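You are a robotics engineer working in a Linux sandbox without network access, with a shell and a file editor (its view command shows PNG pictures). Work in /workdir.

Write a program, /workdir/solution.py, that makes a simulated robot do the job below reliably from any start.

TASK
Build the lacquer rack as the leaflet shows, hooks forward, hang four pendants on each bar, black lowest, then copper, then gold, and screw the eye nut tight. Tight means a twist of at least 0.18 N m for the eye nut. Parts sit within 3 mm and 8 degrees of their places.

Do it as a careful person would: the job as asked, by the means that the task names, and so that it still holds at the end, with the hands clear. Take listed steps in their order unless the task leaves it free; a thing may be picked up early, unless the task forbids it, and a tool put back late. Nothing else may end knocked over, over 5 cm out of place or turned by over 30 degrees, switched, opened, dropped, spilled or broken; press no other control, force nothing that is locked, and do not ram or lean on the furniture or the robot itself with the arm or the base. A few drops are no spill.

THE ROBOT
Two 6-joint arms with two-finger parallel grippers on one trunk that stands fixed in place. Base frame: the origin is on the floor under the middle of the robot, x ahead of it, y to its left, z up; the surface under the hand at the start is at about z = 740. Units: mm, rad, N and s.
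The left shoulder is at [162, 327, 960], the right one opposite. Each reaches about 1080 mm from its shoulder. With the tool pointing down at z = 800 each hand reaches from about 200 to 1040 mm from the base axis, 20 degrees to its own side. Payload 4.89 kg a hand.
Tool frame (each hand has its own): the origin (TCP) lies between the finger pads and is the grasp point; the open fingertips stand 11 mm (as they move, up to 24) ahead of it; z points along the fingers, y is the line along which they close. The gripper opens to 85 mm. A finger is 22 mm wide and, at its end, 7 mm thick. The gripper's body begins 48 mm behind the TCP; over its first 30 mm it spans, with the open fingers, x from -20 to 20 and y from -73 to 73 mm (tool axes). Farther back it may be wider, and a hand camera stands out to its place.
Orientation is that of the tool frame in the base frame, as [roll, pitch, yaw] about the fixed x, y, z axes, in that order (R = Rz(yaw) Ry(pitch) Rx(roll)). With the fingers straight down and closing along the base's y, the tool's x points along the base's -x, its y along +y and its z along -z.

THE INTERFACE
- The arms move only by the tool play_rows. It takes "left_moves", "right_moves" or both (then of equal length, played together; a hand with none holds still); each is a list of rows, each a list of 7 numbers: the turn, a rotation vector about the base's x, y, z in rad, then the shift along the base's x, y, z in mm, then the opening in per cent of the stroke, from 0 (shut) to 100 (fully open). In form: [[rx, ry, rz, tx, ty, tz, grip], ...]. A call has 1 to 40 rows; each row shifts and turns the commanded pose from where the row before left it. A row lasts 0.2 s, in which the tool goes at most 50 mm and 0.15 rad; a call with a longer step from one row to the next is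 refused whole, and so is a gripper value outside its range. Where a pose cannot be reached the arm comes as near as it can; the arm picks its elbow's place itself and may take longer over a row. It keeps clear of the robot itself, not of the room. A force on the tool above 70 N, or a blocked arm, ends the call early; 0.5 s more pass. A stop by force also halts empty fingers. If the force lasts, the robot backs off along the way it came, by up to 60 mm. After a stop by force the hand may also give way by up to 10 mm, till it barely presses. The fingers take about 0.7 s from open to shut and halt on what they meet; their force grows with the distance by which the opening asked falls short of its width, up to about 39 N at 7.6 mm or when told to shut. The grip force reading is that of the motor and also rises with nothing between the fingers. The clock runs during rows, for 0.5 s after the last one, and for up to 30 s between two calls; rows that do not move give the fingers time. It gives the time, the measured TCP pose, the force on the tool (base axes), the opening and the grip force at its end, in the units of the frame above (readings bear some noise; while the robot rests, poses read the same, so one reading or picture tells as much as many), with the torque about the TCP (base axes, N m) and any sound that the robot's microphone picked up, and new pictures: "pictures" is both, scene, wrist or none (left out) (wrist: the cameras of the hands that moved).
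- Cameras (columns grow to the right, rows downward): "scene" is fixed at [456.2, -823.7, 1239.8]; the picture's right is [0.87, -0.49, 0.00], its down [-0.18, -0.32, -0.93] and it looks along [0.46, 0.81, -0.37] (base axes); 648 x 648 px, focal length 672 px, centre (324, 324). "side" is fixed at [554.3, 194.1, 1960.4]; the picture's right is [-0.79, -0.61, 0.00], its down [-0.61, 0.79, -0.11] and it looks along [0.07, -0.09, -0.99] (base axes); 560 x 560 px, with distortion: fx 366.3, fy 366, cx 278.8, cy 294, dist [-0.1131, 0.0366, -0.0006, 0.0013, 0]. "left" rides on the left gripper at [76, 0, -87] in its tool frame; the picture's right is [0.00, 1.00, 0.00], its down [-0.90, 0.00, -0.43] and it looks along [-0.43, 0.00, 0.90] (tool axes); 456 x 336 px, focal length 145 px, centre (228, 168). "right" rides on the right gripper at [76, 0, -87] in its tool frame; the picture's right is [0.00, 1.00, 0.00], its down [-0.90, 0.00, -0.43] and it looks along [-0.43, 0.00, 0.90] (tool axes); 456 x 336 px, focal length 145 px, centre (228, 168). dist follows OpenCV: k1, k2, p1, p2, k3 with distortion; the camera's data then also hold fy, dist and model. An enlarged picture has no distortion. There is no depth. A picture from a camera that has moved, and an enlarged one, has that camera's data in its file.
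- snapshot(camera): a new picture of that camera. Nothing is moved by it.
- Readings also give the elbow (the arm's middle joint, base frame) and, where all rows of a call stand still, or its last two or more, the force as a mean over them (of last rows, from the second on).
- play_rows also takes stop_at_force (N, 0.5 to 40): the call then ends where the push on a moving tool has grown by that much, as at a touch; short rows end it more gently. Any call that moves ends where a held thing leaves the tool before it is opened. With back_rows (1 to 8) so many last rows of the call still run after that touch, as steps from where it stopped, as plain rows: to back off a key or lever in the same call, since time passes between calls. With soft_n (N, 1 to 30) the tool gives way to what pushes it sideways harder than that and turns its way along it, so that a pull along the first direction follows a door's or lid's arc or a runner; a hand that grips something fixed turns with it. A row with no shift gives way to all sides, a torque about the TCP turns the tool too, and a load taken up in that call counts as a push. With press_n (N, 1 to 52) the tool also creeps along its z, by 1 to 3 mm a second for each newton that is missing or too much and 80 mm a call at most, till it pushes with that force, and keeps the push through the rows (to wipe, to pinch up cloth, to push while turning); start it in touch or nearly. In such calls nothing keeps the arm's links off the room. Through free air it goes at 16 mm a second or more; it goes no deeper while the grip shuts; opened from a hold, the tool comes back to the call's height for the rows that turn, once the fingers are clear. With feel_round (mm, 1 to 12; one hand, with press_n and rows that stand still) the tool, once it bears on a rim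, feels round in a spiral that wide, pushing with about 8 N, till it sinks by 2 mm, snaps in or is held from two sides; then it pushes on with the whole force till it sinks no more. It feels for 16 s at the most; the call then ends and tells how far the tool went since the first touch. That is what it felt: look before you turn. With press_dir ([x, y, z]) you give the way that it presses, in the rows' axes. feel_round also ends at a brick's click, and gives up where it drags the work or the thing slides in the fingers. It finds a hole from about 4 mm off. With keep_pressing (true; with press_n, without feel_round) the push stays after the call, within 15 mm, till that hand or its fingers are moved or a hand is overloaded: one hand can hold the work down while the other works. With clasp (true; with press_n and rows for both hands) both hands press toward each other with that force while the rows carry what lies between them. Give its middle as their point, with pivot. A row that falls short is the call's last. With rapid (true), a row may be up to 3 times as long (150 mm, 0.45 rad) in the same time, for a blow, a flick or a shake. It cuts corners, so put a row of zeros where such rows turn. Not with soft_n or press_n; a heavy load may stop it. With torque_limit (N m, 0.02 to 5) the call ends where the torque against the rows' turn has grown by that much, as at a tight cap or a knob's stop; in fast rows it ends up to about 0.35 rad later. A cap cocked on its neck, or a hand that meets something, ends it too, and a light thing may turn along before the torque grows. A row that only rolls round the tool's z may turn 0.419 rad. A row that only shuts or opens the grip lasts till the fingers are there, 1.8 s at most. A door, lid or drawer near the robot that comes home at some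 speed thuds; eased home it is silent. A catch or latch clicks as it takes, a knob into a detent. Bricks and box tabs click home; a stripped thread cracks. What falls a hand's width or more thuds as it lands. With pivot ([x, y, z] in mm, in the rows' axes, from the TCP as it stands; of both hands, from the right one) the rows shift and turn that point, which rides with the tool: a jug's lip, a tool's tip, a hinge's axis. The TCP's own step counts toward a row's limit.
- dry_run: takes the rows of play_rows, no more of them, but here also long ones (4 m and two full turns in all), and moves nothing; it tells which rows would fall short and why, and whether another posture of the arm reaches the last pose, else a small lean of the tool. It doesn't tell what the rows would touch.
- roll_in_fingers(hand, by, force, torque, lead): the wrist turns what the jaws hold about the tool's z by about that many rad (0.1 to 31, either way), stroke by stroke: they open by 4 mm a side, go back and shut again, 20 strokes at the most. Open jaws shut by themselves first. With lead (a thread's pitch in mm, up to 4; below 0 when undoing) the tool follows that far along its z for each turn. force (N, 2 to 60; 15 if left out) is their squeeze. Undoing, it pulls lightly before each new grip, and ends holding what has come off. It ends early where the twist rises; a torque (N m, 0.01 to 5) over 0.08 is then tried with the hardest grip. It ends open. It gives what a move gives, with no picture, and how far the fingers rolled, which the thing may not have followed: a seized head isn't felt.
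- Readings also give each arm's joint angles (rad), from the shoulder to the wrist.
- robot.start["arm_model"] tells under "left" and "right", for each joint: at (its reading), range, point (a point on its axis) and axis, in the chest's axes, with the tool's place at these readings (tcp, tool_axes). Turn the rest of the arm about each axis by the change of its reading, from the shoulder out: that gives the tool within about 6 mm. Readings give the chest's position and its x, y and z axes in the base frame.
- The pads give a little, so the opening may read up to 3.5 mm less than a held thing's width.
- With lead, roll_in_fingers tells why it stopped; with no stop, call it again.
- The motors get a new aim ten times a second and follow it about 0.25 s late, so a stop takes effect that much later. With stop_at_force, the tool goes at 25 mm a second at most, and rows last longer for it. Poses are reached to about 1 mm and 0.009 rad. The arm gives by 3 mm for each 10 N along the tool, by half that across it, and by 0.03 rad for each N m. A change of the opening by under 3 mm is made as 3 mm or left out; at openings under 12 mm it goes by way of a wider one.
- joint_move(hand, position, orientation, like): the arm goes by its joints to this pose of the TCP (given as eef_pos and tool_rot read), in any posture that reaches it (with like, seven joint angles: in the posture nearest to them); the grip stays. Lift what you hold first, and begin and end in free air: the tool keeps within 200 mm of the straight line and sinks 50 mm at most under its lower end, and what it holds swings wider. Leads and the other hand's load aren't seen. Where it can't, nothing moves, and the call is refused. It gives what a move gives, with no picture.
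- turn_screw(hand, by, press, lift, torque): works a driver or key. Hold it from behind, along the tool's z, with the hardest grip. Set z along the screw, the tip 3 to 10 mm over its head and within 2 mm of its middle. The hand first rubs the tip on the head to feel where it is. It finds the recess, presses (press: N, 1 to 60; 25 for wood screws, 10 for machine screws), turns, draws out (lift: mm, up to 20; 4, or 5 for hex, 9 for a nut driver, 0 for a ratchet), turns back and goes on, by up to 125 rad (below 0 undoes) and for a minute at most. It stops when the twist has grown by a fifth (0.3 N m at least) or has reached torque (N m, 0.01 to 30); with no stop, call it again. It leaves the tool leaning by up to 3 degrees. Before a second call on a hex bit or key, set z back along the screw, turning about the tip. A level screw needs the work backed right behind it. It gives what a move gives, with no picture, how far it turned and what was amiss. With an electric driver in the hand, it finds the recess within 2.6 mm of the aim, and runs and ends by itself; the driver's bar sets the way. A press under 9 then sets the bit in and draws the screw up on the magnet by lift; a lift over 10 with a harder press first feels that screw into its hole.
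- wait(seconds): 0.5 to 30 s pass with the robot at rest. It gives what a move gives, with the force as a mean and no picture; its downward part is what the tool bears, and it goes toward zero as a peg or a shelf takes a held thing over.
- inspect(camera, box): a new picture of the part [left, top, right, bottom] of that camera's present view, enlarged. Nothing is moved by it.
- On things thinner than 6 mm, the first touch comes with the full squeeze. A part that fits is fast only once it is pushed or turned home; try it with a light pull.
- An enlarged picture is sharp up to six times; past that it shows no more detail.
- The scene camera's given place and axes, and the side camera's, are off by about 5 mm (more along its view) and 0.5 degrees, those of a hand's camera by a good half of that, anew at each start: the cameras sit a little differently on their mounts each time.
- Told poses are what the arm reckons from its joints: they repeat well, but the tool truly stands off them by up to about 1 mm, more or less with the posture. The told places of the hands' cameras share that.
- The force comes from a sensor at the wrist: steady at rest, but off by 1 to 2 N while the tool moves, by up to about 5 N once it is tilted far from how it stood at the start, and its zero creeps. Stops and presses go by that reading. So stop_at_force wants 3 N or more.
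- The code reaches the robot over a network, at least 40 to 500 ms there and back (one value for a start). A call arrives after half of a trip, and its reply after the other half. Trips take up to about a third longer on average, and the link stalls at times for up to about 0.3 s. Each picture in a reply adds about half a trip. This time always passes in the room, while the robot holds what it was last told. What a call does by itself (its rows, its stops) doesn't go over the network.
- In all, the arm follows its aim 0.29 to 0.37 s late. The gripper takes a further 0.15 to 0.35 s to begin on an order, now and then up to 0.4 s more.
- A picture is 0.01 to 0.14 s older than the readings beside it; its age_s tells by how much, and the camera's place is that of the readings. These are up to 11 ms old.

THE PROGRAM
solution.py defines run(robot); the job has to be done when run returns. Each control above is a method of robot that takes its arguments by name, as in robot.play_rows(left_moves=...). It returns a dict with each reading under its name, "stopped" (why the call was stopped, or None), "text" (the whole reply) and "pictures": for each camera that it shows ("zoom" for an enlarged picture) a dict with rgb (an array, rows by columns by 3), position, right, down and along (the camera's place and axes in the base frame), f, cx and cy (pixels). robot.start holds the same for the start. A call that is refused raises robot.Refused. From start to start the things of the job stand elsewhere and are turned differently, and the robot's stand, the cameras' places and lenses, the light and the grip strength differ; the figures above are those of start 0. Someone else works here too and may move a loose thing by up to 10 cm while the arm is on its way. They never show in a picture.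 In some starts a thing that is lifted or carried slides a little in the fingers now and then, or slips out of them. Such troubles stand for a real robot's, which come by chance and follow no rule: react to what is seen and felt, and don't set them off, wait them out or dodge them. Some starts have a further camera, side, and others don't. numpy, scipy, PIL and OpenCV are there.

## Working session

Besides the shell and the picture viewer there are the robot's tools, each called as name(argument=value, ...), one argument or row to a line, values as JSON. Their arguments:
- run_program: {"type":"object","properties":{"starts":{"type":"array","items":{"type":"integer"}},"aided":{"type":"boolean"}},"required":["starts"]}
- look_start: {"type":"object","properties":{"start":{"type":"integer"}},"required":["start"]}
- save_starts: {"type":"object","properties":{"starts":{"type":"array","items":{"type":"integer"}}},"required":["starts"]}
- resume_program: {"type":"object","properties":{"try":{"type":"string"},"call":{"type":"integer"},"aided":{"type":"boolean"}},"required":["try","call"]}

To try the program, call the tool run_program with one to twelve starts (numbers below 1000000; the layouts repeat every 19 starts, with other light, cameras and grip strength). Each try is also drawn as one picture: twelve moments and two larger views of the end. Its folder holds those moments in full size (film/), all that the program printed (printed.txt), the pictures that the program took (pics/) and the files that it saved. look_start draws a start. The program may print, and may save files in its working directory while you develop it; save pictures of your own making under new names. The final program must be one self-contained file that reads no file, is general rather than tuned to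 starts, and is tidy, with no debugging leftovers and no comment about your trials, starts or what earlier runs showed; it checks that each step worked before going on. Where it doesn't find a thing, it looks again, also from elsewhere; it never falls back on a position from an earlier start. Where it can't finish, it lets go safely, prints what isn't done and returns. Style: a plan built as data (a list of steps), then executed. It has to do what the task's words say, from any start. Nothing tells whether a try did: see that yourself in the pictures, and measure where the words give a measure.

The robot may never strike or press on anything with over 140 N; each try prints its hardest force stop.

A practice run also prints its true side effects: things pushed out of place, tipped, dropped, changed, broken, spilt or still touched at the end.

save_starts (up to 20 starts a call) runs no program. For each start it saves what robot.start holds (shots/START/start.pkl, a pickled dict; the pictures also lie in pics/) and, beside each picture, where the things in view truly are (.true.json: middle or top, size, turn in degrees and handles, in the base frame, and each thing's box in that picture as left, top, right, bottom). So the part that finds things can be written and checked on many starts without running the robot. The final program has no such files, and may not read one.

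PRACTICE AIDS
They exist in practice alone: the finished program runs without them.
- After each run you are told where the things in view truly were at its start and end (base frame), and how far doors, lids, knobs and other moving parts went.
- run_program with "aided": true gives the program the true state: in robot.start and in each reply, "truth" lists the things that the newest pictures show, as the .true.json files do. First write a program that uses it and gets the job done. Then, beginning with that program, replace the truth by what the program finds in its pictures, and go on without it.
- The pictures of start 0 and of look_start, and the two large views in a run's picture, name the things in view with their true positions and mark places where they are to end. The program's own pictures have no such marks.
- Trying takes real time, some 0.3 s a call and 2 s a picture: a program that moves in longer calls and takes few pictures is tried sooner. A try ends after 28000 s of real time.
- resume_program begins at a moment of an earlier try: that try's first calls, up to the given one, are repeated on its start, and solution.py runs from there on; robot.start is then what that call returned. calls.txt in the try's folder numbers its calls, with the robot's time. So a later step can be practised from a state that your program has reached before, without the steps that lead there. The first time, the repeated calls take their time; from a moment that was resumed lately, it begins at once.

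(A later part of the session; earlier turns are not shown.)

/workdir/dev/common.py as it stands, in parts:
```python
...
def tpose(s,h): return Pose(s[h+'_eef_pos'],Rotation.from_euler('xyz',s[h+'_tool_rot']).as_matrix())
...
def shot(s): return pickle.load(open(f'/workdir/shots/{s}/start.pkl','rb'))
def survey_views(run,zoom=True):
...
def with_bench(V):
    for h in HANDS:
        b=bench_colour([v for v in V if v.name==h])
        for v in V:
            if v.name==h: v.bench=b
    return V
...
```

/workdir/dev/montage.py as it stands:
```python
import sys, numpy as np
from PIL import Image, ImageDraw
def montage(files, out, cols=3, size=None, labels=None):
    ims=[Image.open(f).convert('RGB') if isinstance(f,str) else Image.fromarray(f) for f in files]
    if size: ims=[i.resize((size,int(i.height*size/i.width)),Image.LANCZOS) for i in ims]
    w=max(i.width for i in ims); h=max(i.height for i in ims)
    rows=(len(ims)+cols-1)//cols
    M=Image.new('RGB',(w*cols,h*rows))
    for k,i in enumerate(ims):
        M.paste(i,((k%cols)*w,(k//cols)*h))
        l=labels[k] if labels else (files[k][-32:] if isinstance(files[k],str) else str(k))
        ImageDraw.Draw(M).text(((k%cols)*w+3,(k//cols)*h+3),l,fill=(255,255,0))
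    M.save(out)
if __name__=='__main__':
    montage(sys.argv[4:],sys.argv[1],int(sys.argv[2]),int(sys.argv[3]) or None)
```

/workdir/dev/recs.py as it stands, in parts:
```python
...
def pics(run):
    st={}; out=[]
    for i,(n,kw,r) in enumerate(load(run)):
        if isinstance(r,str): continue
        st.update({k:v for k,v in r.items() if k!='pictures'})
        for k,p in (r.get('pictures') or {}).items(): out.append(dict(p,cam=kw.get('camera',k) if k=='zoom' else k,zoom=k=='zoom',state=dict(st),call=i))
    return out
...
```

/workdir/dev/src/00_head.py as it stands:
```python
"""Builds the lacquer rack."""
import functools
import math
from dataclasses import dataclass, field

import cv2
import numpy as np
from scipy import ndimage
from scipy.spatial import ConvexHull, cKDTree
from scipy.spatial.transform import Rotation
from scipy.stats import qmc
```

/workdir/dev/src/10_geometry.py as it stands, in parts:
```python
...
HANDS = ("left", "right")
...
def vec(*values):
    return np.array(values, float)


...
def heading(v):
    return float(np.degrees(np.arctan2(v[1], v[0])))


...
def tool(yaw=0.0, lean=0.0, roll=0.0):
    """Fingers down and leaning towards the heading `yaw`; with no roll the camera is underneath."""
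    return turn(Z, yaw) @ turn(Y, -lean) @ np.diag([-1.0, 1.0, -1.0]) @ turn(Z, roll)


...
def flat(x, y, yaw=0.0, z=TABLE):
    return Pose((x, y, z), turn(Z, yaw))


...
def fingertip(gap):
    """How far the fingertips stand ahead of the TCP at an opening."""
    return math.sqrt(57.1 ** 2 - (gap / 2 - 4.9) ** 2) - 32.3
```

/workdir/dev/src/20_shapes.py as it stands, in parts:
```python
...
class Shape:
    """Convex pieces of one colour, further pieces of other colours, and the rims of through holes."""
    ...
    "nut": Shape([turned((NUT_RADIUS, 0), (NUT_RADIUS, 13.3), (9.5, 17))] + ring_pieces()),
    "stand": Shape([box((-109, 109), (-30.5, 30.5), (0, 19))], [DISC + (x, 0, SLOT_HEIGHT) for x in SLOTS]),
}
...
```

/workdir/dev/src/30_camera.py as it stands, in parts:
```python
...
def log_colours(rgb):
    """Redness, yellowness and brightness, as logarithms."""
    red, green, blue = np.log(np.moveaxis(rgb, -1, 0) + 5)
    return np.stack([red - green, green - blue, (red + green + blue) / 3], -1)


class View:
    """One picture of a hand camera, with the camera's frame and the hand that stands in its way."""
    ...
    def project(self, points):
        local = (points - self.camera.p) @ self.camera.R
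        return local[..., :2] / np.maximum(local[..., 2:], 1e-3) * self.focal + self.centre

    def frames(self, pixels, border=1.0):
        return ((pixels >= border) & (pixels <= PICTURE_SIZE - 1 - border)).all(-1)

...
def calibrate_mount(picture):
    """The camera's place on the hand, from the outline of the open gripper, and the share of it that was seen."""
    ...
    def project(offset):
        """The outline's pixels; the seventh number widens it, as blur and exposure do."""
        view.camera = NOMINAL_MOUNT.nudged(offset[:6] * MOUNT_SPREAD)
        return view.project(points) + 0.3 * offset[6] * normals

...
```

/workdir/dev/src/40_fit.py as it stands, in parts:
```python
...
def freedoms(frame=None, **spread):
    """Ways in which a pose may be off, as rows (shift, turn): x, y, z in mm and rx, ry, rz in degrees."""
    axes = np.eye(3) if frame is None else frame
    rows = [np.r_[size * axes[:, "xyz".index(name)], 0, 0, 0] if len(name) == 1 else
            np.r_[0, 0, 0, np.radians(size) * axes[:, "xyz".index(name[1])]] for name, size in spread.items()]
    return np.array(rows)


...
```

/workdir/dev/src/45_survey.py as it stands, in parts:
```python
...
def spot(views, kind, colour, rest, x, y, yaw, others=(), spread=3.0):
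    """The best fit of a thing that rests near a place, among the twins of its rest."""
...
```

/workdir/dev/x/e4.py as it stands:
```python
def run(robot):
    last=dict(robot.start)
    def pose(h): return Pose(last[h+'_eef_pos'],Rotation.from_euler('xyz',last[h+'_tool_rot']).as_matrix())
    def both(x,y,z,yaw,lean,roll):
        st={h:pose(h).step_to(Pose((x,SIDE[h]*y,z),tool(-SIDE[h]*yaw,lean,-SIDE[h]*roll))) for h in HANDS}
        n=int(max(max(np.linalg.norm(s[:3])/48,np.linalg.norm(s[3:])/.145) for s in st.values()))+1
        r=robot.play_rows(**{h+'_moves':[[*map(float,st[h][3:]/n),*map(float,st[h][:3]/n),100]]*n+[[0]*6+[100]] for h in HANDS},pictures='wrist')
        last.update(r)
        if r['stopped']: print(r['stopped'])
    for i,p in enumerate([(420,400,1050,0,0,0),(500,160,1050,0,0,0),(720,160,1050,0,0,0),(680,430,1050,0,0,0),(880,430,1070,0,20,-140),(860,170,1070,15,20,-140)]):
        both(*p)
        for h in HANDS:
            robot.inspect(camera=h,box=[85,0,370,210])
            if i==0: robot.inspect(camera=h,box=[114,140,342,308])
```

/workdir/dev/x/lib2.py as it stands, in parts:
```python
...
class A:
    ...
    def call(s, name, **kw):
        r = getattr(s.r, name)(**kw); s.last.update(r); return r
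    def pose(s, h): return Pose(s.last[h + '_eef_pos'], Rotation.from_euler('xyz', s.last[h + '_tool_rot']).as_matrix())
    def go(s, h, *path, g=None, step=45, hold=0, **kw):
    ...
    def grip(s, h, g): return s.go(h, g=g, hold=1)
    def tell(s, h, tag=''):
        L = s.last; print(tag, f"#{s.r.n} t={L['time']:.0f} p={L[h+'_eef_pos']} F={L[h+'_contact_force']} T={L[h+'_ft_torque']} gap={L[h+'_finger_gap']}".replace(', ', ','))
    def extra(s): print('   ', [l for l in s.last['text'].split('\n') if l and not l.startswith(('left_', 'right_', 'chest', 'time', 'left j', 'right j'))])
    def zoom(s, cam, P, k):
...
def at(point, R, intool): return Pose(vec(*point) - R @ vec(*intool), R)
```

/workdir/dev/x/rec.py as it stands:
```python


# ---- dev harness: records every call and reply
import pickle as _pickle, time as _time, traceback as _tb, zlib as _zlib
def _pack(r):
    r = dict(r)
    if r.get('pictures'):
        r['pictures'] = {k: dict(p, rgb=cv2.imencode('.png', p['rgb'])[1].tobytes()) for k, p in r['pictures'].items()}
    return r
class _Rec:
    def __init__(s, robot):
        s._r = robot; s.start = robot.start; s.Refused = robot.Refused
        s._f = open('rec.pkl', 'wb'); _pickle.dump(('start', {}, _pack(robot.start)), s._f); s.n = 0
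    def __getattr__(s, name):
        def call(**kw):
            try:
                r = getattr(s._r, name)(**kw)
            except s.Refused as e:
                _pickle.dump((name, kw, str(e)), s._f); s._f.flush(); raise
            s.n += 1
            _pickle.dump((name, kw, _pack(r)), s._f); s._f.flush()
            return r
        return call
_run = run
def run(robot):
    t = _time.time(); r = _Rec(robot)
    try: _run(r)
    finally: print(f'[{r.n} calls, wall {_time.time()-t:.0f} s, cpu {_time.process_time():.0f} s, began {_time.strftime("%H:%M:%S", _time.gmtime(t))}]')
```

View /workdir/dev/v/m1.png

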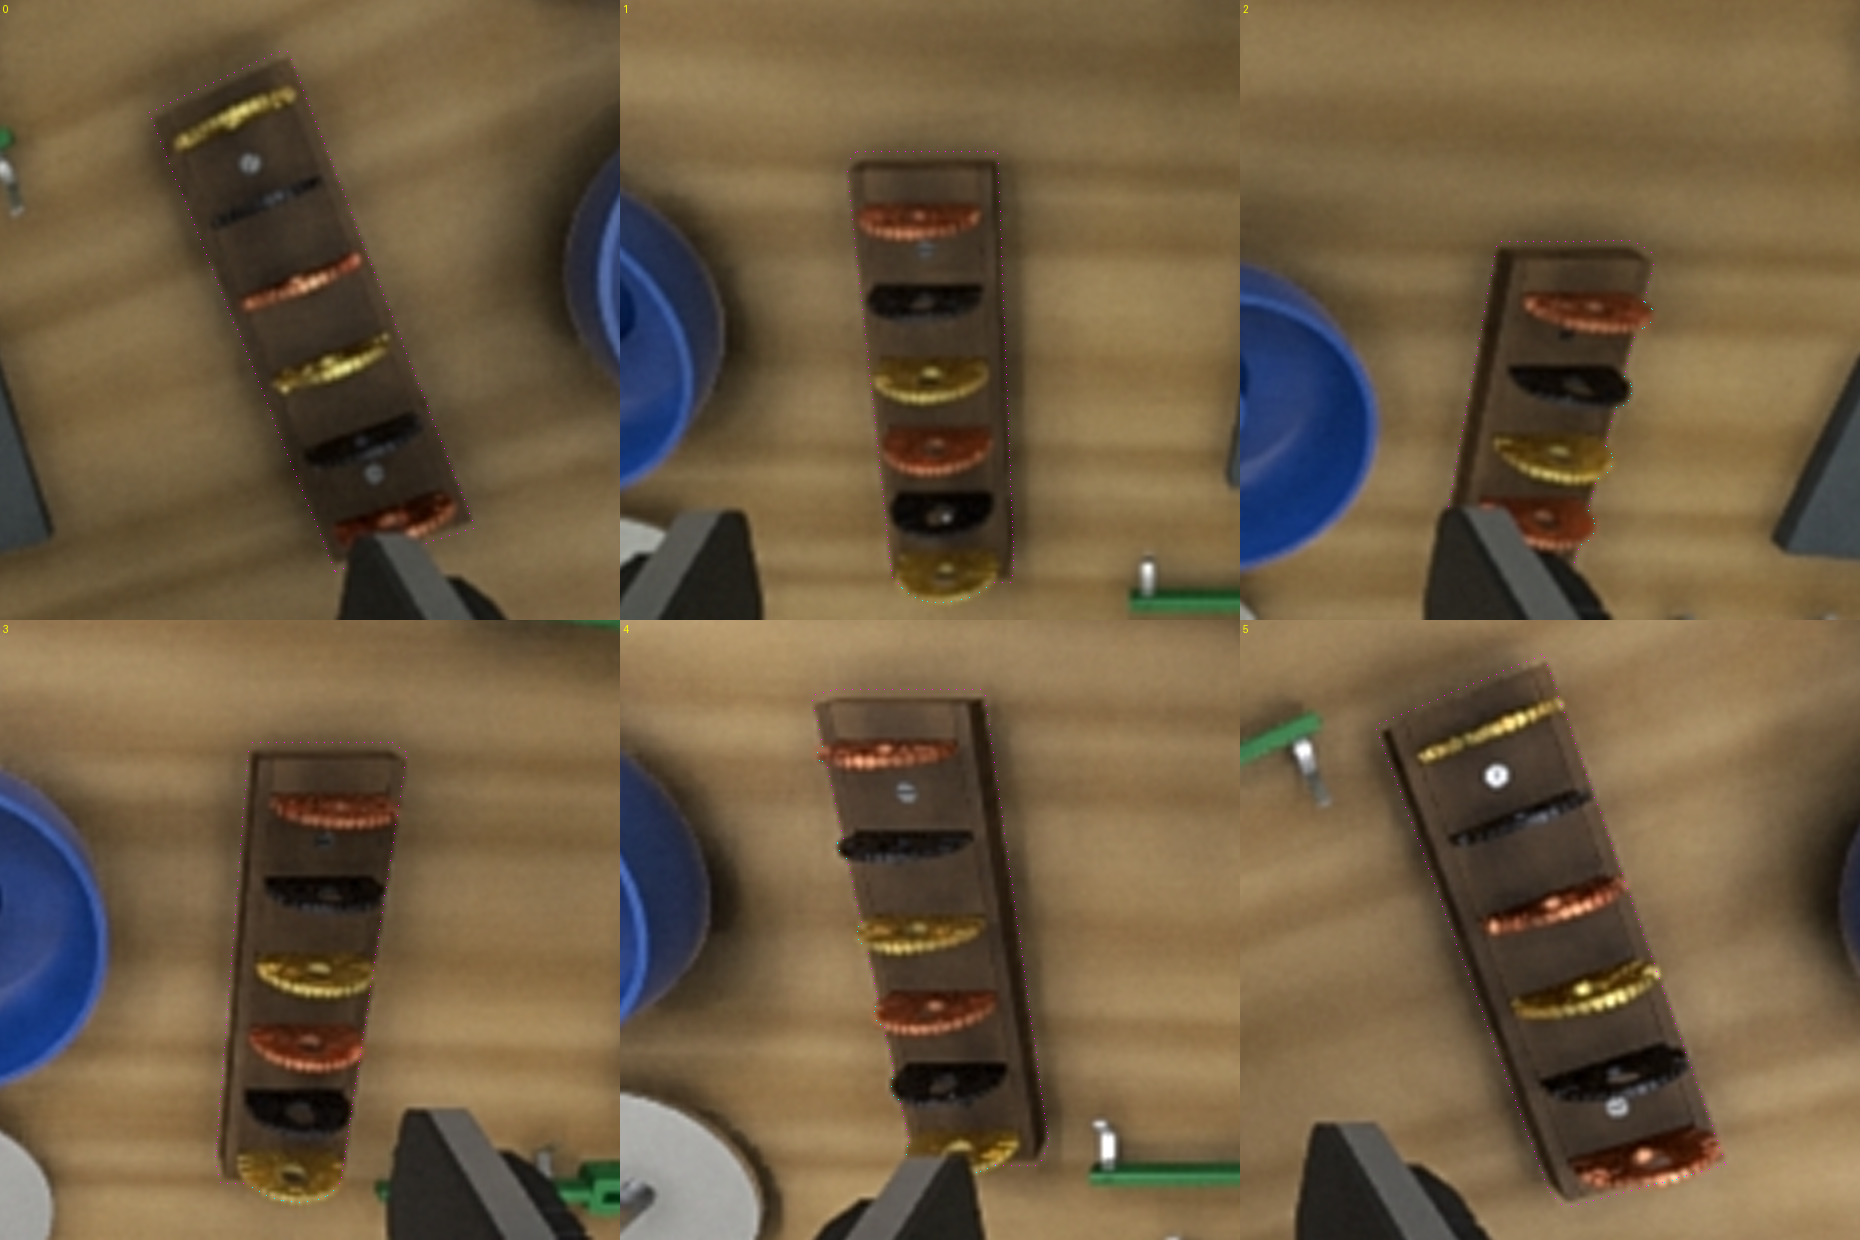

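View /workdir/dev/v/m2.png

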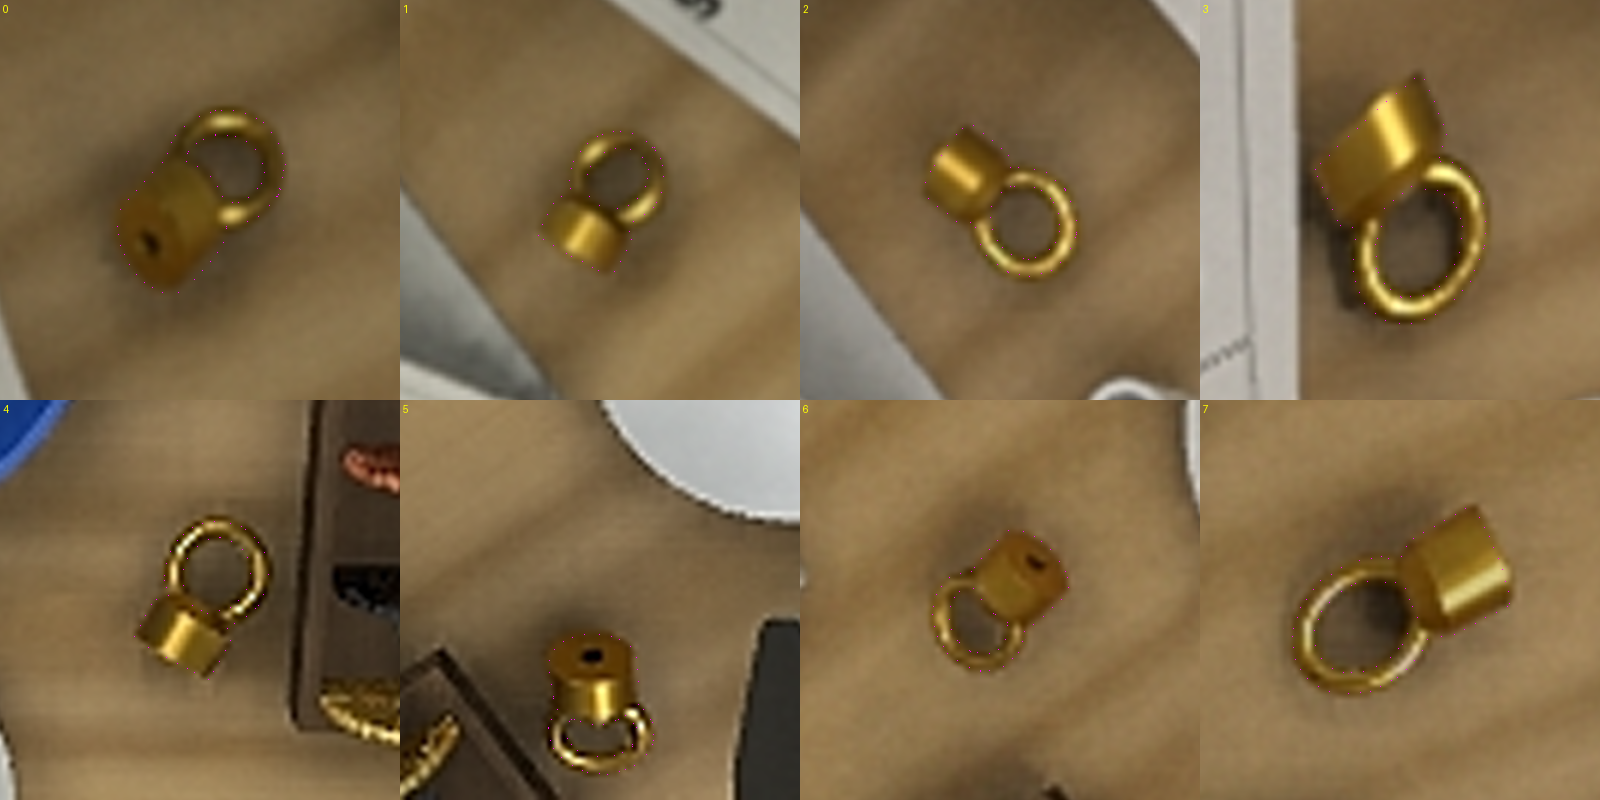

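```bash
cd /workdir; tail -2 runs/010_start5/calls.txt; cat > /tmp/a.py <<'E'
exec(open('dev/common.py').read())
VS={s:with_bench(survey_views(f'009_start{s}')) for s in range(4)}; C={0:(845,-20),1:(795,-120),2:(695,-120),3:(795,-120)}
def sc(l,w,h):
    sh=Shape([box((-l,l),(-w,w),(0,h))],[DISC+(x,0,SLOT_HEIGHT) for x in SLOTS]); m=[];e=[]
    for s,V in VS.items():
        for dy in(-205,205):
            P=flat(C[s][0],C[s][1]+dy); f=fit(sh,'brown',P,[v for v in V if v.frames(v.project(P.p),0)],freedoms(x=1,y=1)); m.append(f.match); e.append((f.pose.p-P.p)[:2])
    print(l,w,h,round(np.mean(m),3),np.mean(e,0),np.std(e,0))
for a in [(106,30,19),(105,30,19),(107,30,19),(106,29,19),(106,31,19),(106,30,17),(106,30,21),(106,30,15)]: sc(*a)
M={h:calibrate_mount(shot(5)['pictures'][h])[0] for h in HANDS}
P=recs.pics('010_start5'); V=[]
for i in (22,23):
    p=P[i]; T=tpose(p['state'],'right'); v=View(p,T@M['right'],T,p['state']['right_finger_gap'],np.median(log_colours(p['rgb'].astype('f4')).reshape(-1,3),0)); V.append(v)
for vs in (V,V[:1],V[1:]):
    f=spot(vs,'nut','gold',RESTS['nut'][1],541,-266,0); print(f.pose.p,heading(f.pose.R[:,0]),f.match)
E
python3 /tmp/a.py
```

```text
172 358.4 s play_rows
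173 358.9 s inspect
106 30 19 0.637 [-0.3   0.03] [0.29 0.25]
105 30 19 0.633 [-0.52  0.03] [0.24 0.24]
107 30 19 0.635 [-0.08  0.02] [0.33 0.25]
106 29 19 0.632 [-0.31 -0.18] [0.29 0.26]
106 31 19 0.623 [-0.28  0.27] [0.28 0.39]
106 30 17 0.627 [-0.27 -0.05] [0.29 0.27]
106 30 21 0.632 [-0.32  0.13] [0.28 0.29]
106 30 15 0.592 [-0.27 -0.14] [0.27 0.29]
[ 542.33 -272.37  740.  ] 130.480652442034 0.7447379725872422
[ 542.23 -272.02  740.  ] 127.22001007322952 0.8026641182779704
[ 542.52 -272.47  740.  ] 130.76059234292075 0.8547221436926107
```

```bash
cd /workdir; sed -i 's/box((-109, 109), (-30.5, 30.5), (0, 19))/box((-106, 106), (-30, 30), (0, 20))/' dev/src/20_shapes.py
cat > dev/x/e6.py <<'E'
def run(robot):
    x=A(robot); h='right'; stud=vec(527.4,-1.3,978)
    if 'right_eef_pos' not in x.last: x.call('wait',seconds=.5)
    R=tool(40); G=at((542.4,-272.3,743),R,(0,0,fingertip(26)))
    x.go(h,G+[0,0,70],g=55); x.go(h,G+[0,0,10]); x.go(h,G,hold=1); x.grip(h,0); x.tell(h,'nut'); x.zoom(h,G.p-[0,0,10],4)
    T=at(stud+[0,0,3+12],tool(0),(0,0,fingertip(26)))
    x.go(h,(0,0,280),T+[0,0,20]); x.go(h,T,hold=1); x.zoom(h,stud,5); x.go(h,(0,0,-9),hold=1); x.tell(h,f'over (touch at {T.p[2]-12:.1f})'); x.zoom(h,stud,5)
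    x.go(h,hold=5,press_n=8,feel_round=4); x.tell(h,'felt'); x.extra(); x.zoom('scene',stud,6)
    for k in range(2):
        x.call('play_rows',right_moves=[[0,0,-.3,0,0,-.05,0]]*4,press_n=6,torque_limit=.2); x.tell(h,'rolled'); x.extra()
    for k in range(5):
        x.call('roll_in_fingers',hand=h,by=31,lead=1,torque=.25,force=20); x.tell(h,'roll'); x.extra(); print(x.last['right_joint angles'][-1],x.last['stopped']); x.zoom('scene',stud,6); x.zoom(h,stud,4)
        if x.last['stopped'] or 'tight' in x.last['text'] or 'twist' in x.last['text']: break
    print([(t['name'][:5],t['centre'],t['yaw'],t['tilt']) for t in x.last['truth'] if t['centre'][0]<600])
E
cat dev/src/00_head.py dev/src/10_geometry.py dev/x/lib2.py dev/x/e6.py dev/x/rec.py > solution.py
```

```text
(no output)
```

resume_program(
  try="runs/010_start5",
  call=172,
  aided=true,
)

```text
start 5: the program ran to its end; ended at 579 s after 24 calls; force stops 0; side effects: none; picture: runs/011_start5/film.png
truly, at the start (base frame, mm): rack foot middle [755.0, 30.0, 859.0], turned -90.0 degrees; spacer sleeve middle [760.0, 154.0, 767.0], turned -113.0 degrees; hook bar middle [563.0, 74.0, 748.0], turned -54.0 degrees; black fan pendant middle [655.0, 235.0, 770.0], turned -90.0 degrees; black fan pendant middle [691.0, -175.0, 770.0], turned -90.0 degrees; black fan pendant middle [763.0, 235.0, 770.0], turned -90.0 degrees; black fan pendant middle [799.0, -175.0, 770.0], turned -90.0 degrees; spacer sleeve middle [794.0, 331.0, 767.0], turned -136.0 degrees; hook bar middle [861.0, 30.0, 748.0], turned -90.0 degrees; copper fan pendant middle [655.0, -175.0, 770.0], turned -90.0 degrees; copper fan pendant middle [727.0, 235.0, 770.0], turned -90.0 degrees; copper fan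 pendant middle [763.0, -175.0, 770.0], turned -90.0 degrees; copper fan pendant middle [835.0, 235.0, 770.0], turned -90.0 degrees; spacer sleeve middle [699.0, -103.0, 767.0], turned 139.0 degrees; hook bar middle [924.0, 30.0, 748.0], turned -90.0 degrees; gold fan pendant middle [691.0, 235.0, 770.0], turned -90.0 degrees
truly, at the end (base frame, mm): rack foot middle [505.0, 8.0, 859.0], turned -116.0 degrees; spacer sleeve middle [528.0, -3.0, 853.0], turned -121.0 degrees; hook bar middle [518.0, 2.0, 818.0], turned -116.0 degrees; black fan pendant middle [655.0, 235.0, 770.0], turned -90.0 degrees; black fan pendant middle [691.0, -175.0, 770.0], turned -90.0 degrees; black fan pendant middle [763.0, 235.0, 770.0], turned -90.0 degrees; black fan pendant middle [799.0, -175.0, 770.0], turned -90.0 degrees; spacer sleeve middle [527.0, -2.0, 923.0], turned -147.0 degrees; hook bar middle [518.0, 3.0, 888.0], turned -116.0 degrees; copper fan pendant middle [655.0, -175.0, 770.0], turned -90.0 degrees; copper fan pendant middle [727.0, 235.0, 770.0], turned -90.0 degrees; copper fan pendant middle [763.0, -175.0, 770.0], turned -90.0 degrees; copper fan pendant middle [835.0, 235.0, 770.0], turned -90.0 degrees; spacer sleeve middle [527.0, -3.0, 783.0], turned 99.0 degrees; hook bar middle [614.0, 110.0, 748.0], turned -61.0 degrees; gold fan pendant middle [691.0, 235.0, 770.0], turned -90.0 degrees
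nut #4 t=367 p=[542.2,-272.0,766.1] F=[-0.4,-0.1,-0.2] T=[0.01,-0.04,0.0] gap=25.7
over (touch at 1005.2) #9 t=376 p=[527.8,-1.8,1007.8] F=[-1.0,-0.1,-1.1] T=[0.04,-0.13,-0.03] gap=25.4
STOP stopped in row 5 (right hand): it sank and bears again, or i #11 t=384 p=[527.2,-2.9,997.2] F=[-1.5,-0.8,-0.2] T=[0.1,-0.11,0.0] gap=25.4
felt #11 t=384 p=[527.2,-2.9,997.2] F=[-1.5,-0.8,-0.2] T=[0.1,-0.11,0.0] gap=25.4
    ['the right tool went since the first touch: [0.4, -1.2, -0.3]', 'hardest press of base, trunk or arm so far: 75 N', 'stops so far: 2', 'stopped in row 5 (right hand): it sank and bears again, or is held from two sides; the commanded pose is now the measured one']
rolled #14 t=388 p=[527.5,-2.4,997.0] F=[-1.5,-0.7,5.9] T=[0.03,-0.05,0.0] gap=25.4
    ['hardest press of base, trunk or arm so far: 75 N', 'stops so far: 2']
rolled #15 t=390 p=[528.3,-2.3,996.9] F=[-1.8,-2.1,6.3] T=[0.11,-0.04,0.0] gap=25.4
    ['hardest press of base, trunk or arm so far: 75 N', 'stops so far: 2']
roll #16 t=455 p=[527.8,-2.8,995.9] F=[-0.8,-0.4,0.2] T=[0.06,-0.11,-0.03] gap=37.8
    ['hardest press of base, trunk or arm so far: 75 N', 'stops so far: 2', 'fingers rolled: 15.359', 'strokes: 6']
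2.553 None
roll #19 t=522 p=[527.8,-2.3,994.5] F=[-0.5,-0.1,0.2] T=[0.03,-0.11,-0.02] gap=37.8
    ['hardest press of base, trunk or arm so far: 75 N', 'stops so far: 2', 'fingers rolled: 15.708', 'strokes: 6']
2.555 None
roll #22 t=577 p=[527.8,-2.4,994.4] F=[-0.3,-0.3,-0.5] T=[0.06,-0.03,-0.03] gap=37.8
    ['hardest press of base, trunk or arm so far: 75 N', 'stops so far: 2', 'fingers rolled: 4.241', 'strokes: 4', 'stopped: the twist at the wrist rose to the torque asked for']
-2.0 the twist at the wrist rose to the torque asked for
[('rack ', [505.0, 8.0, 859.0], -116.0, 0), ('space', [528.0, -3.0, 853.0], -121.0, 0), ('hook ', [518.0, 2.0, 818.0], -116.0, 0), ('space', [527.0, -2.0, 923.0], -147.0, 0), ('hook ', [518.0, 3.0, 888.0], -116.0, 0), ('space', [527.0, -3.0, 783.0], 99.0, 0)]
[24 calls, wall 627 s, cpu 1 s, began 13:12:11]
```

```bash
cd /workdir; python3 dev/recs.py 011_start5 "Z" 5 380; cat runs/011_start5/printed.txt | tail -3
```

```text
-2.0 the twist at the wrist rose to the torque asked for
[('rack ', [505.0, 8.0, 859.0], -116.0, 0), ('space', [528.0, -3.0, 853.0], -121.0, 0), ('hook ', [518.0, 2.0, 818.0], -116.0, 0), ('space', [527.0, -2.0, 923.0], -147.0, 0), ('hook ', [518.0, 3.0, 888.0], -116.0, 0), ('space', [527.0, -3.0, 783.0], 99.0, 0)]
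[24 calls, wall 627 s, cpu 1 s, began 13:12:11]
```

View /workdir/dev/v/m1.png

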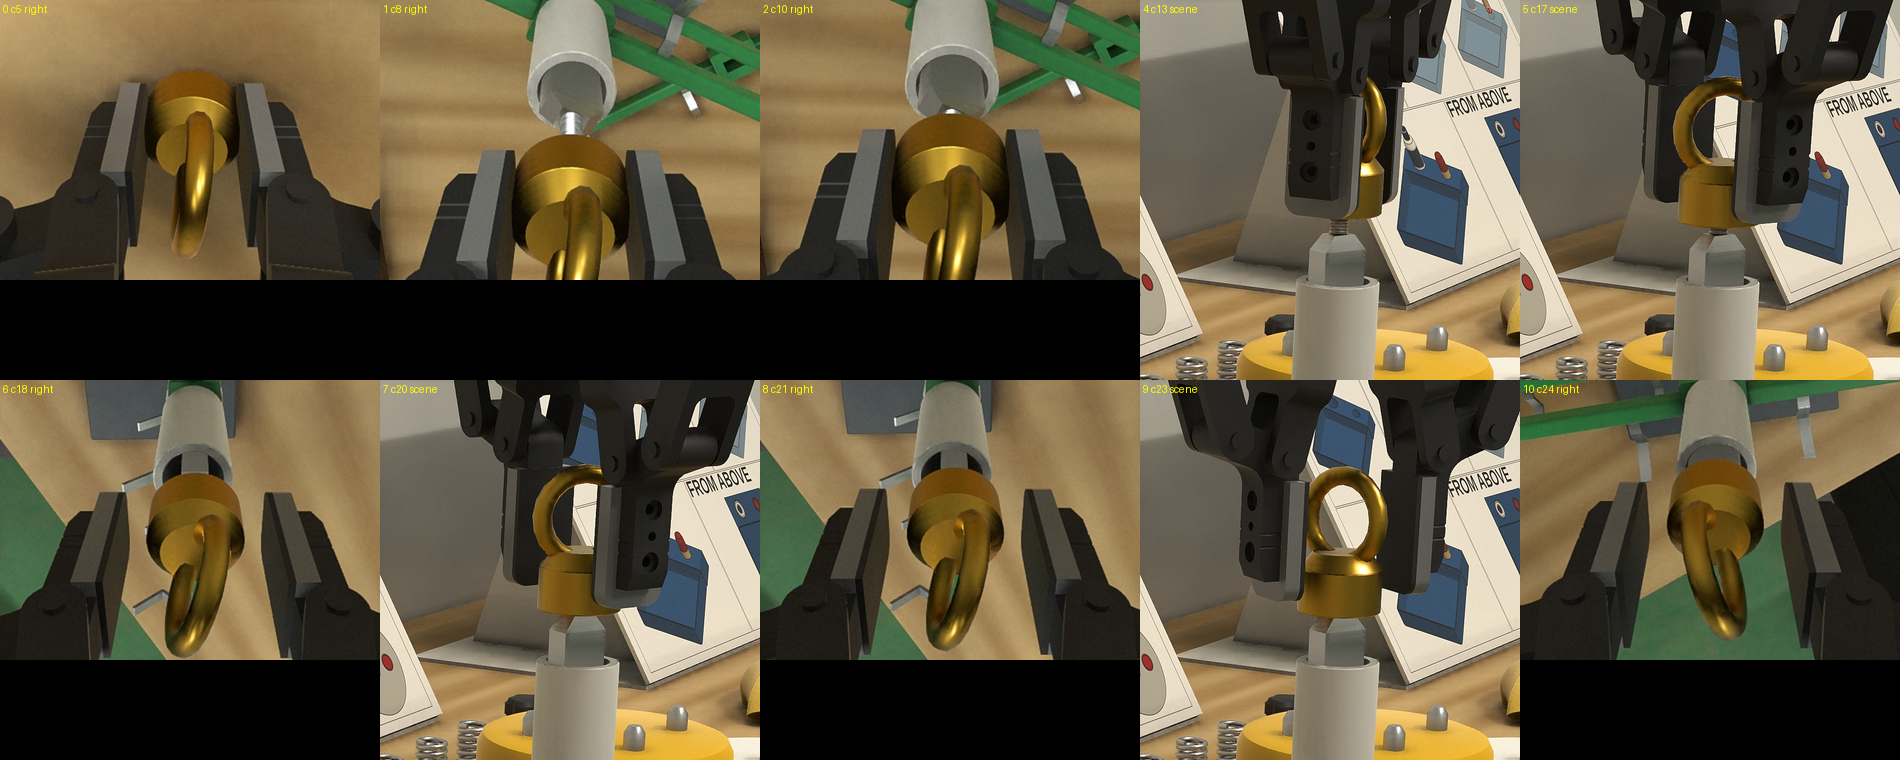

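```bash
cd /workdir
sed -i 's/for i,p in enumerate(\[.*\]):/for i,p in enumerate([(500,410,1050,0,0,0),(510,160,1050,0,0,0),(730,160,1050,0,0,0),(720,430,1050,0,0,0),(880,430,1080,0,20,-140),(860,170,1080,15,20,-140)]):/; s/pictures=.wrist.//' dev/x/e4.py
cat dev/src/00_head.py dev/src/10_geometry.py dev/x/e4.py dev/x/rec.py > solution.py; python3 dev/dry.py 4
```

```text
[20 calls, wall 0 s, cpu 1 s, began 13:24:30]
```

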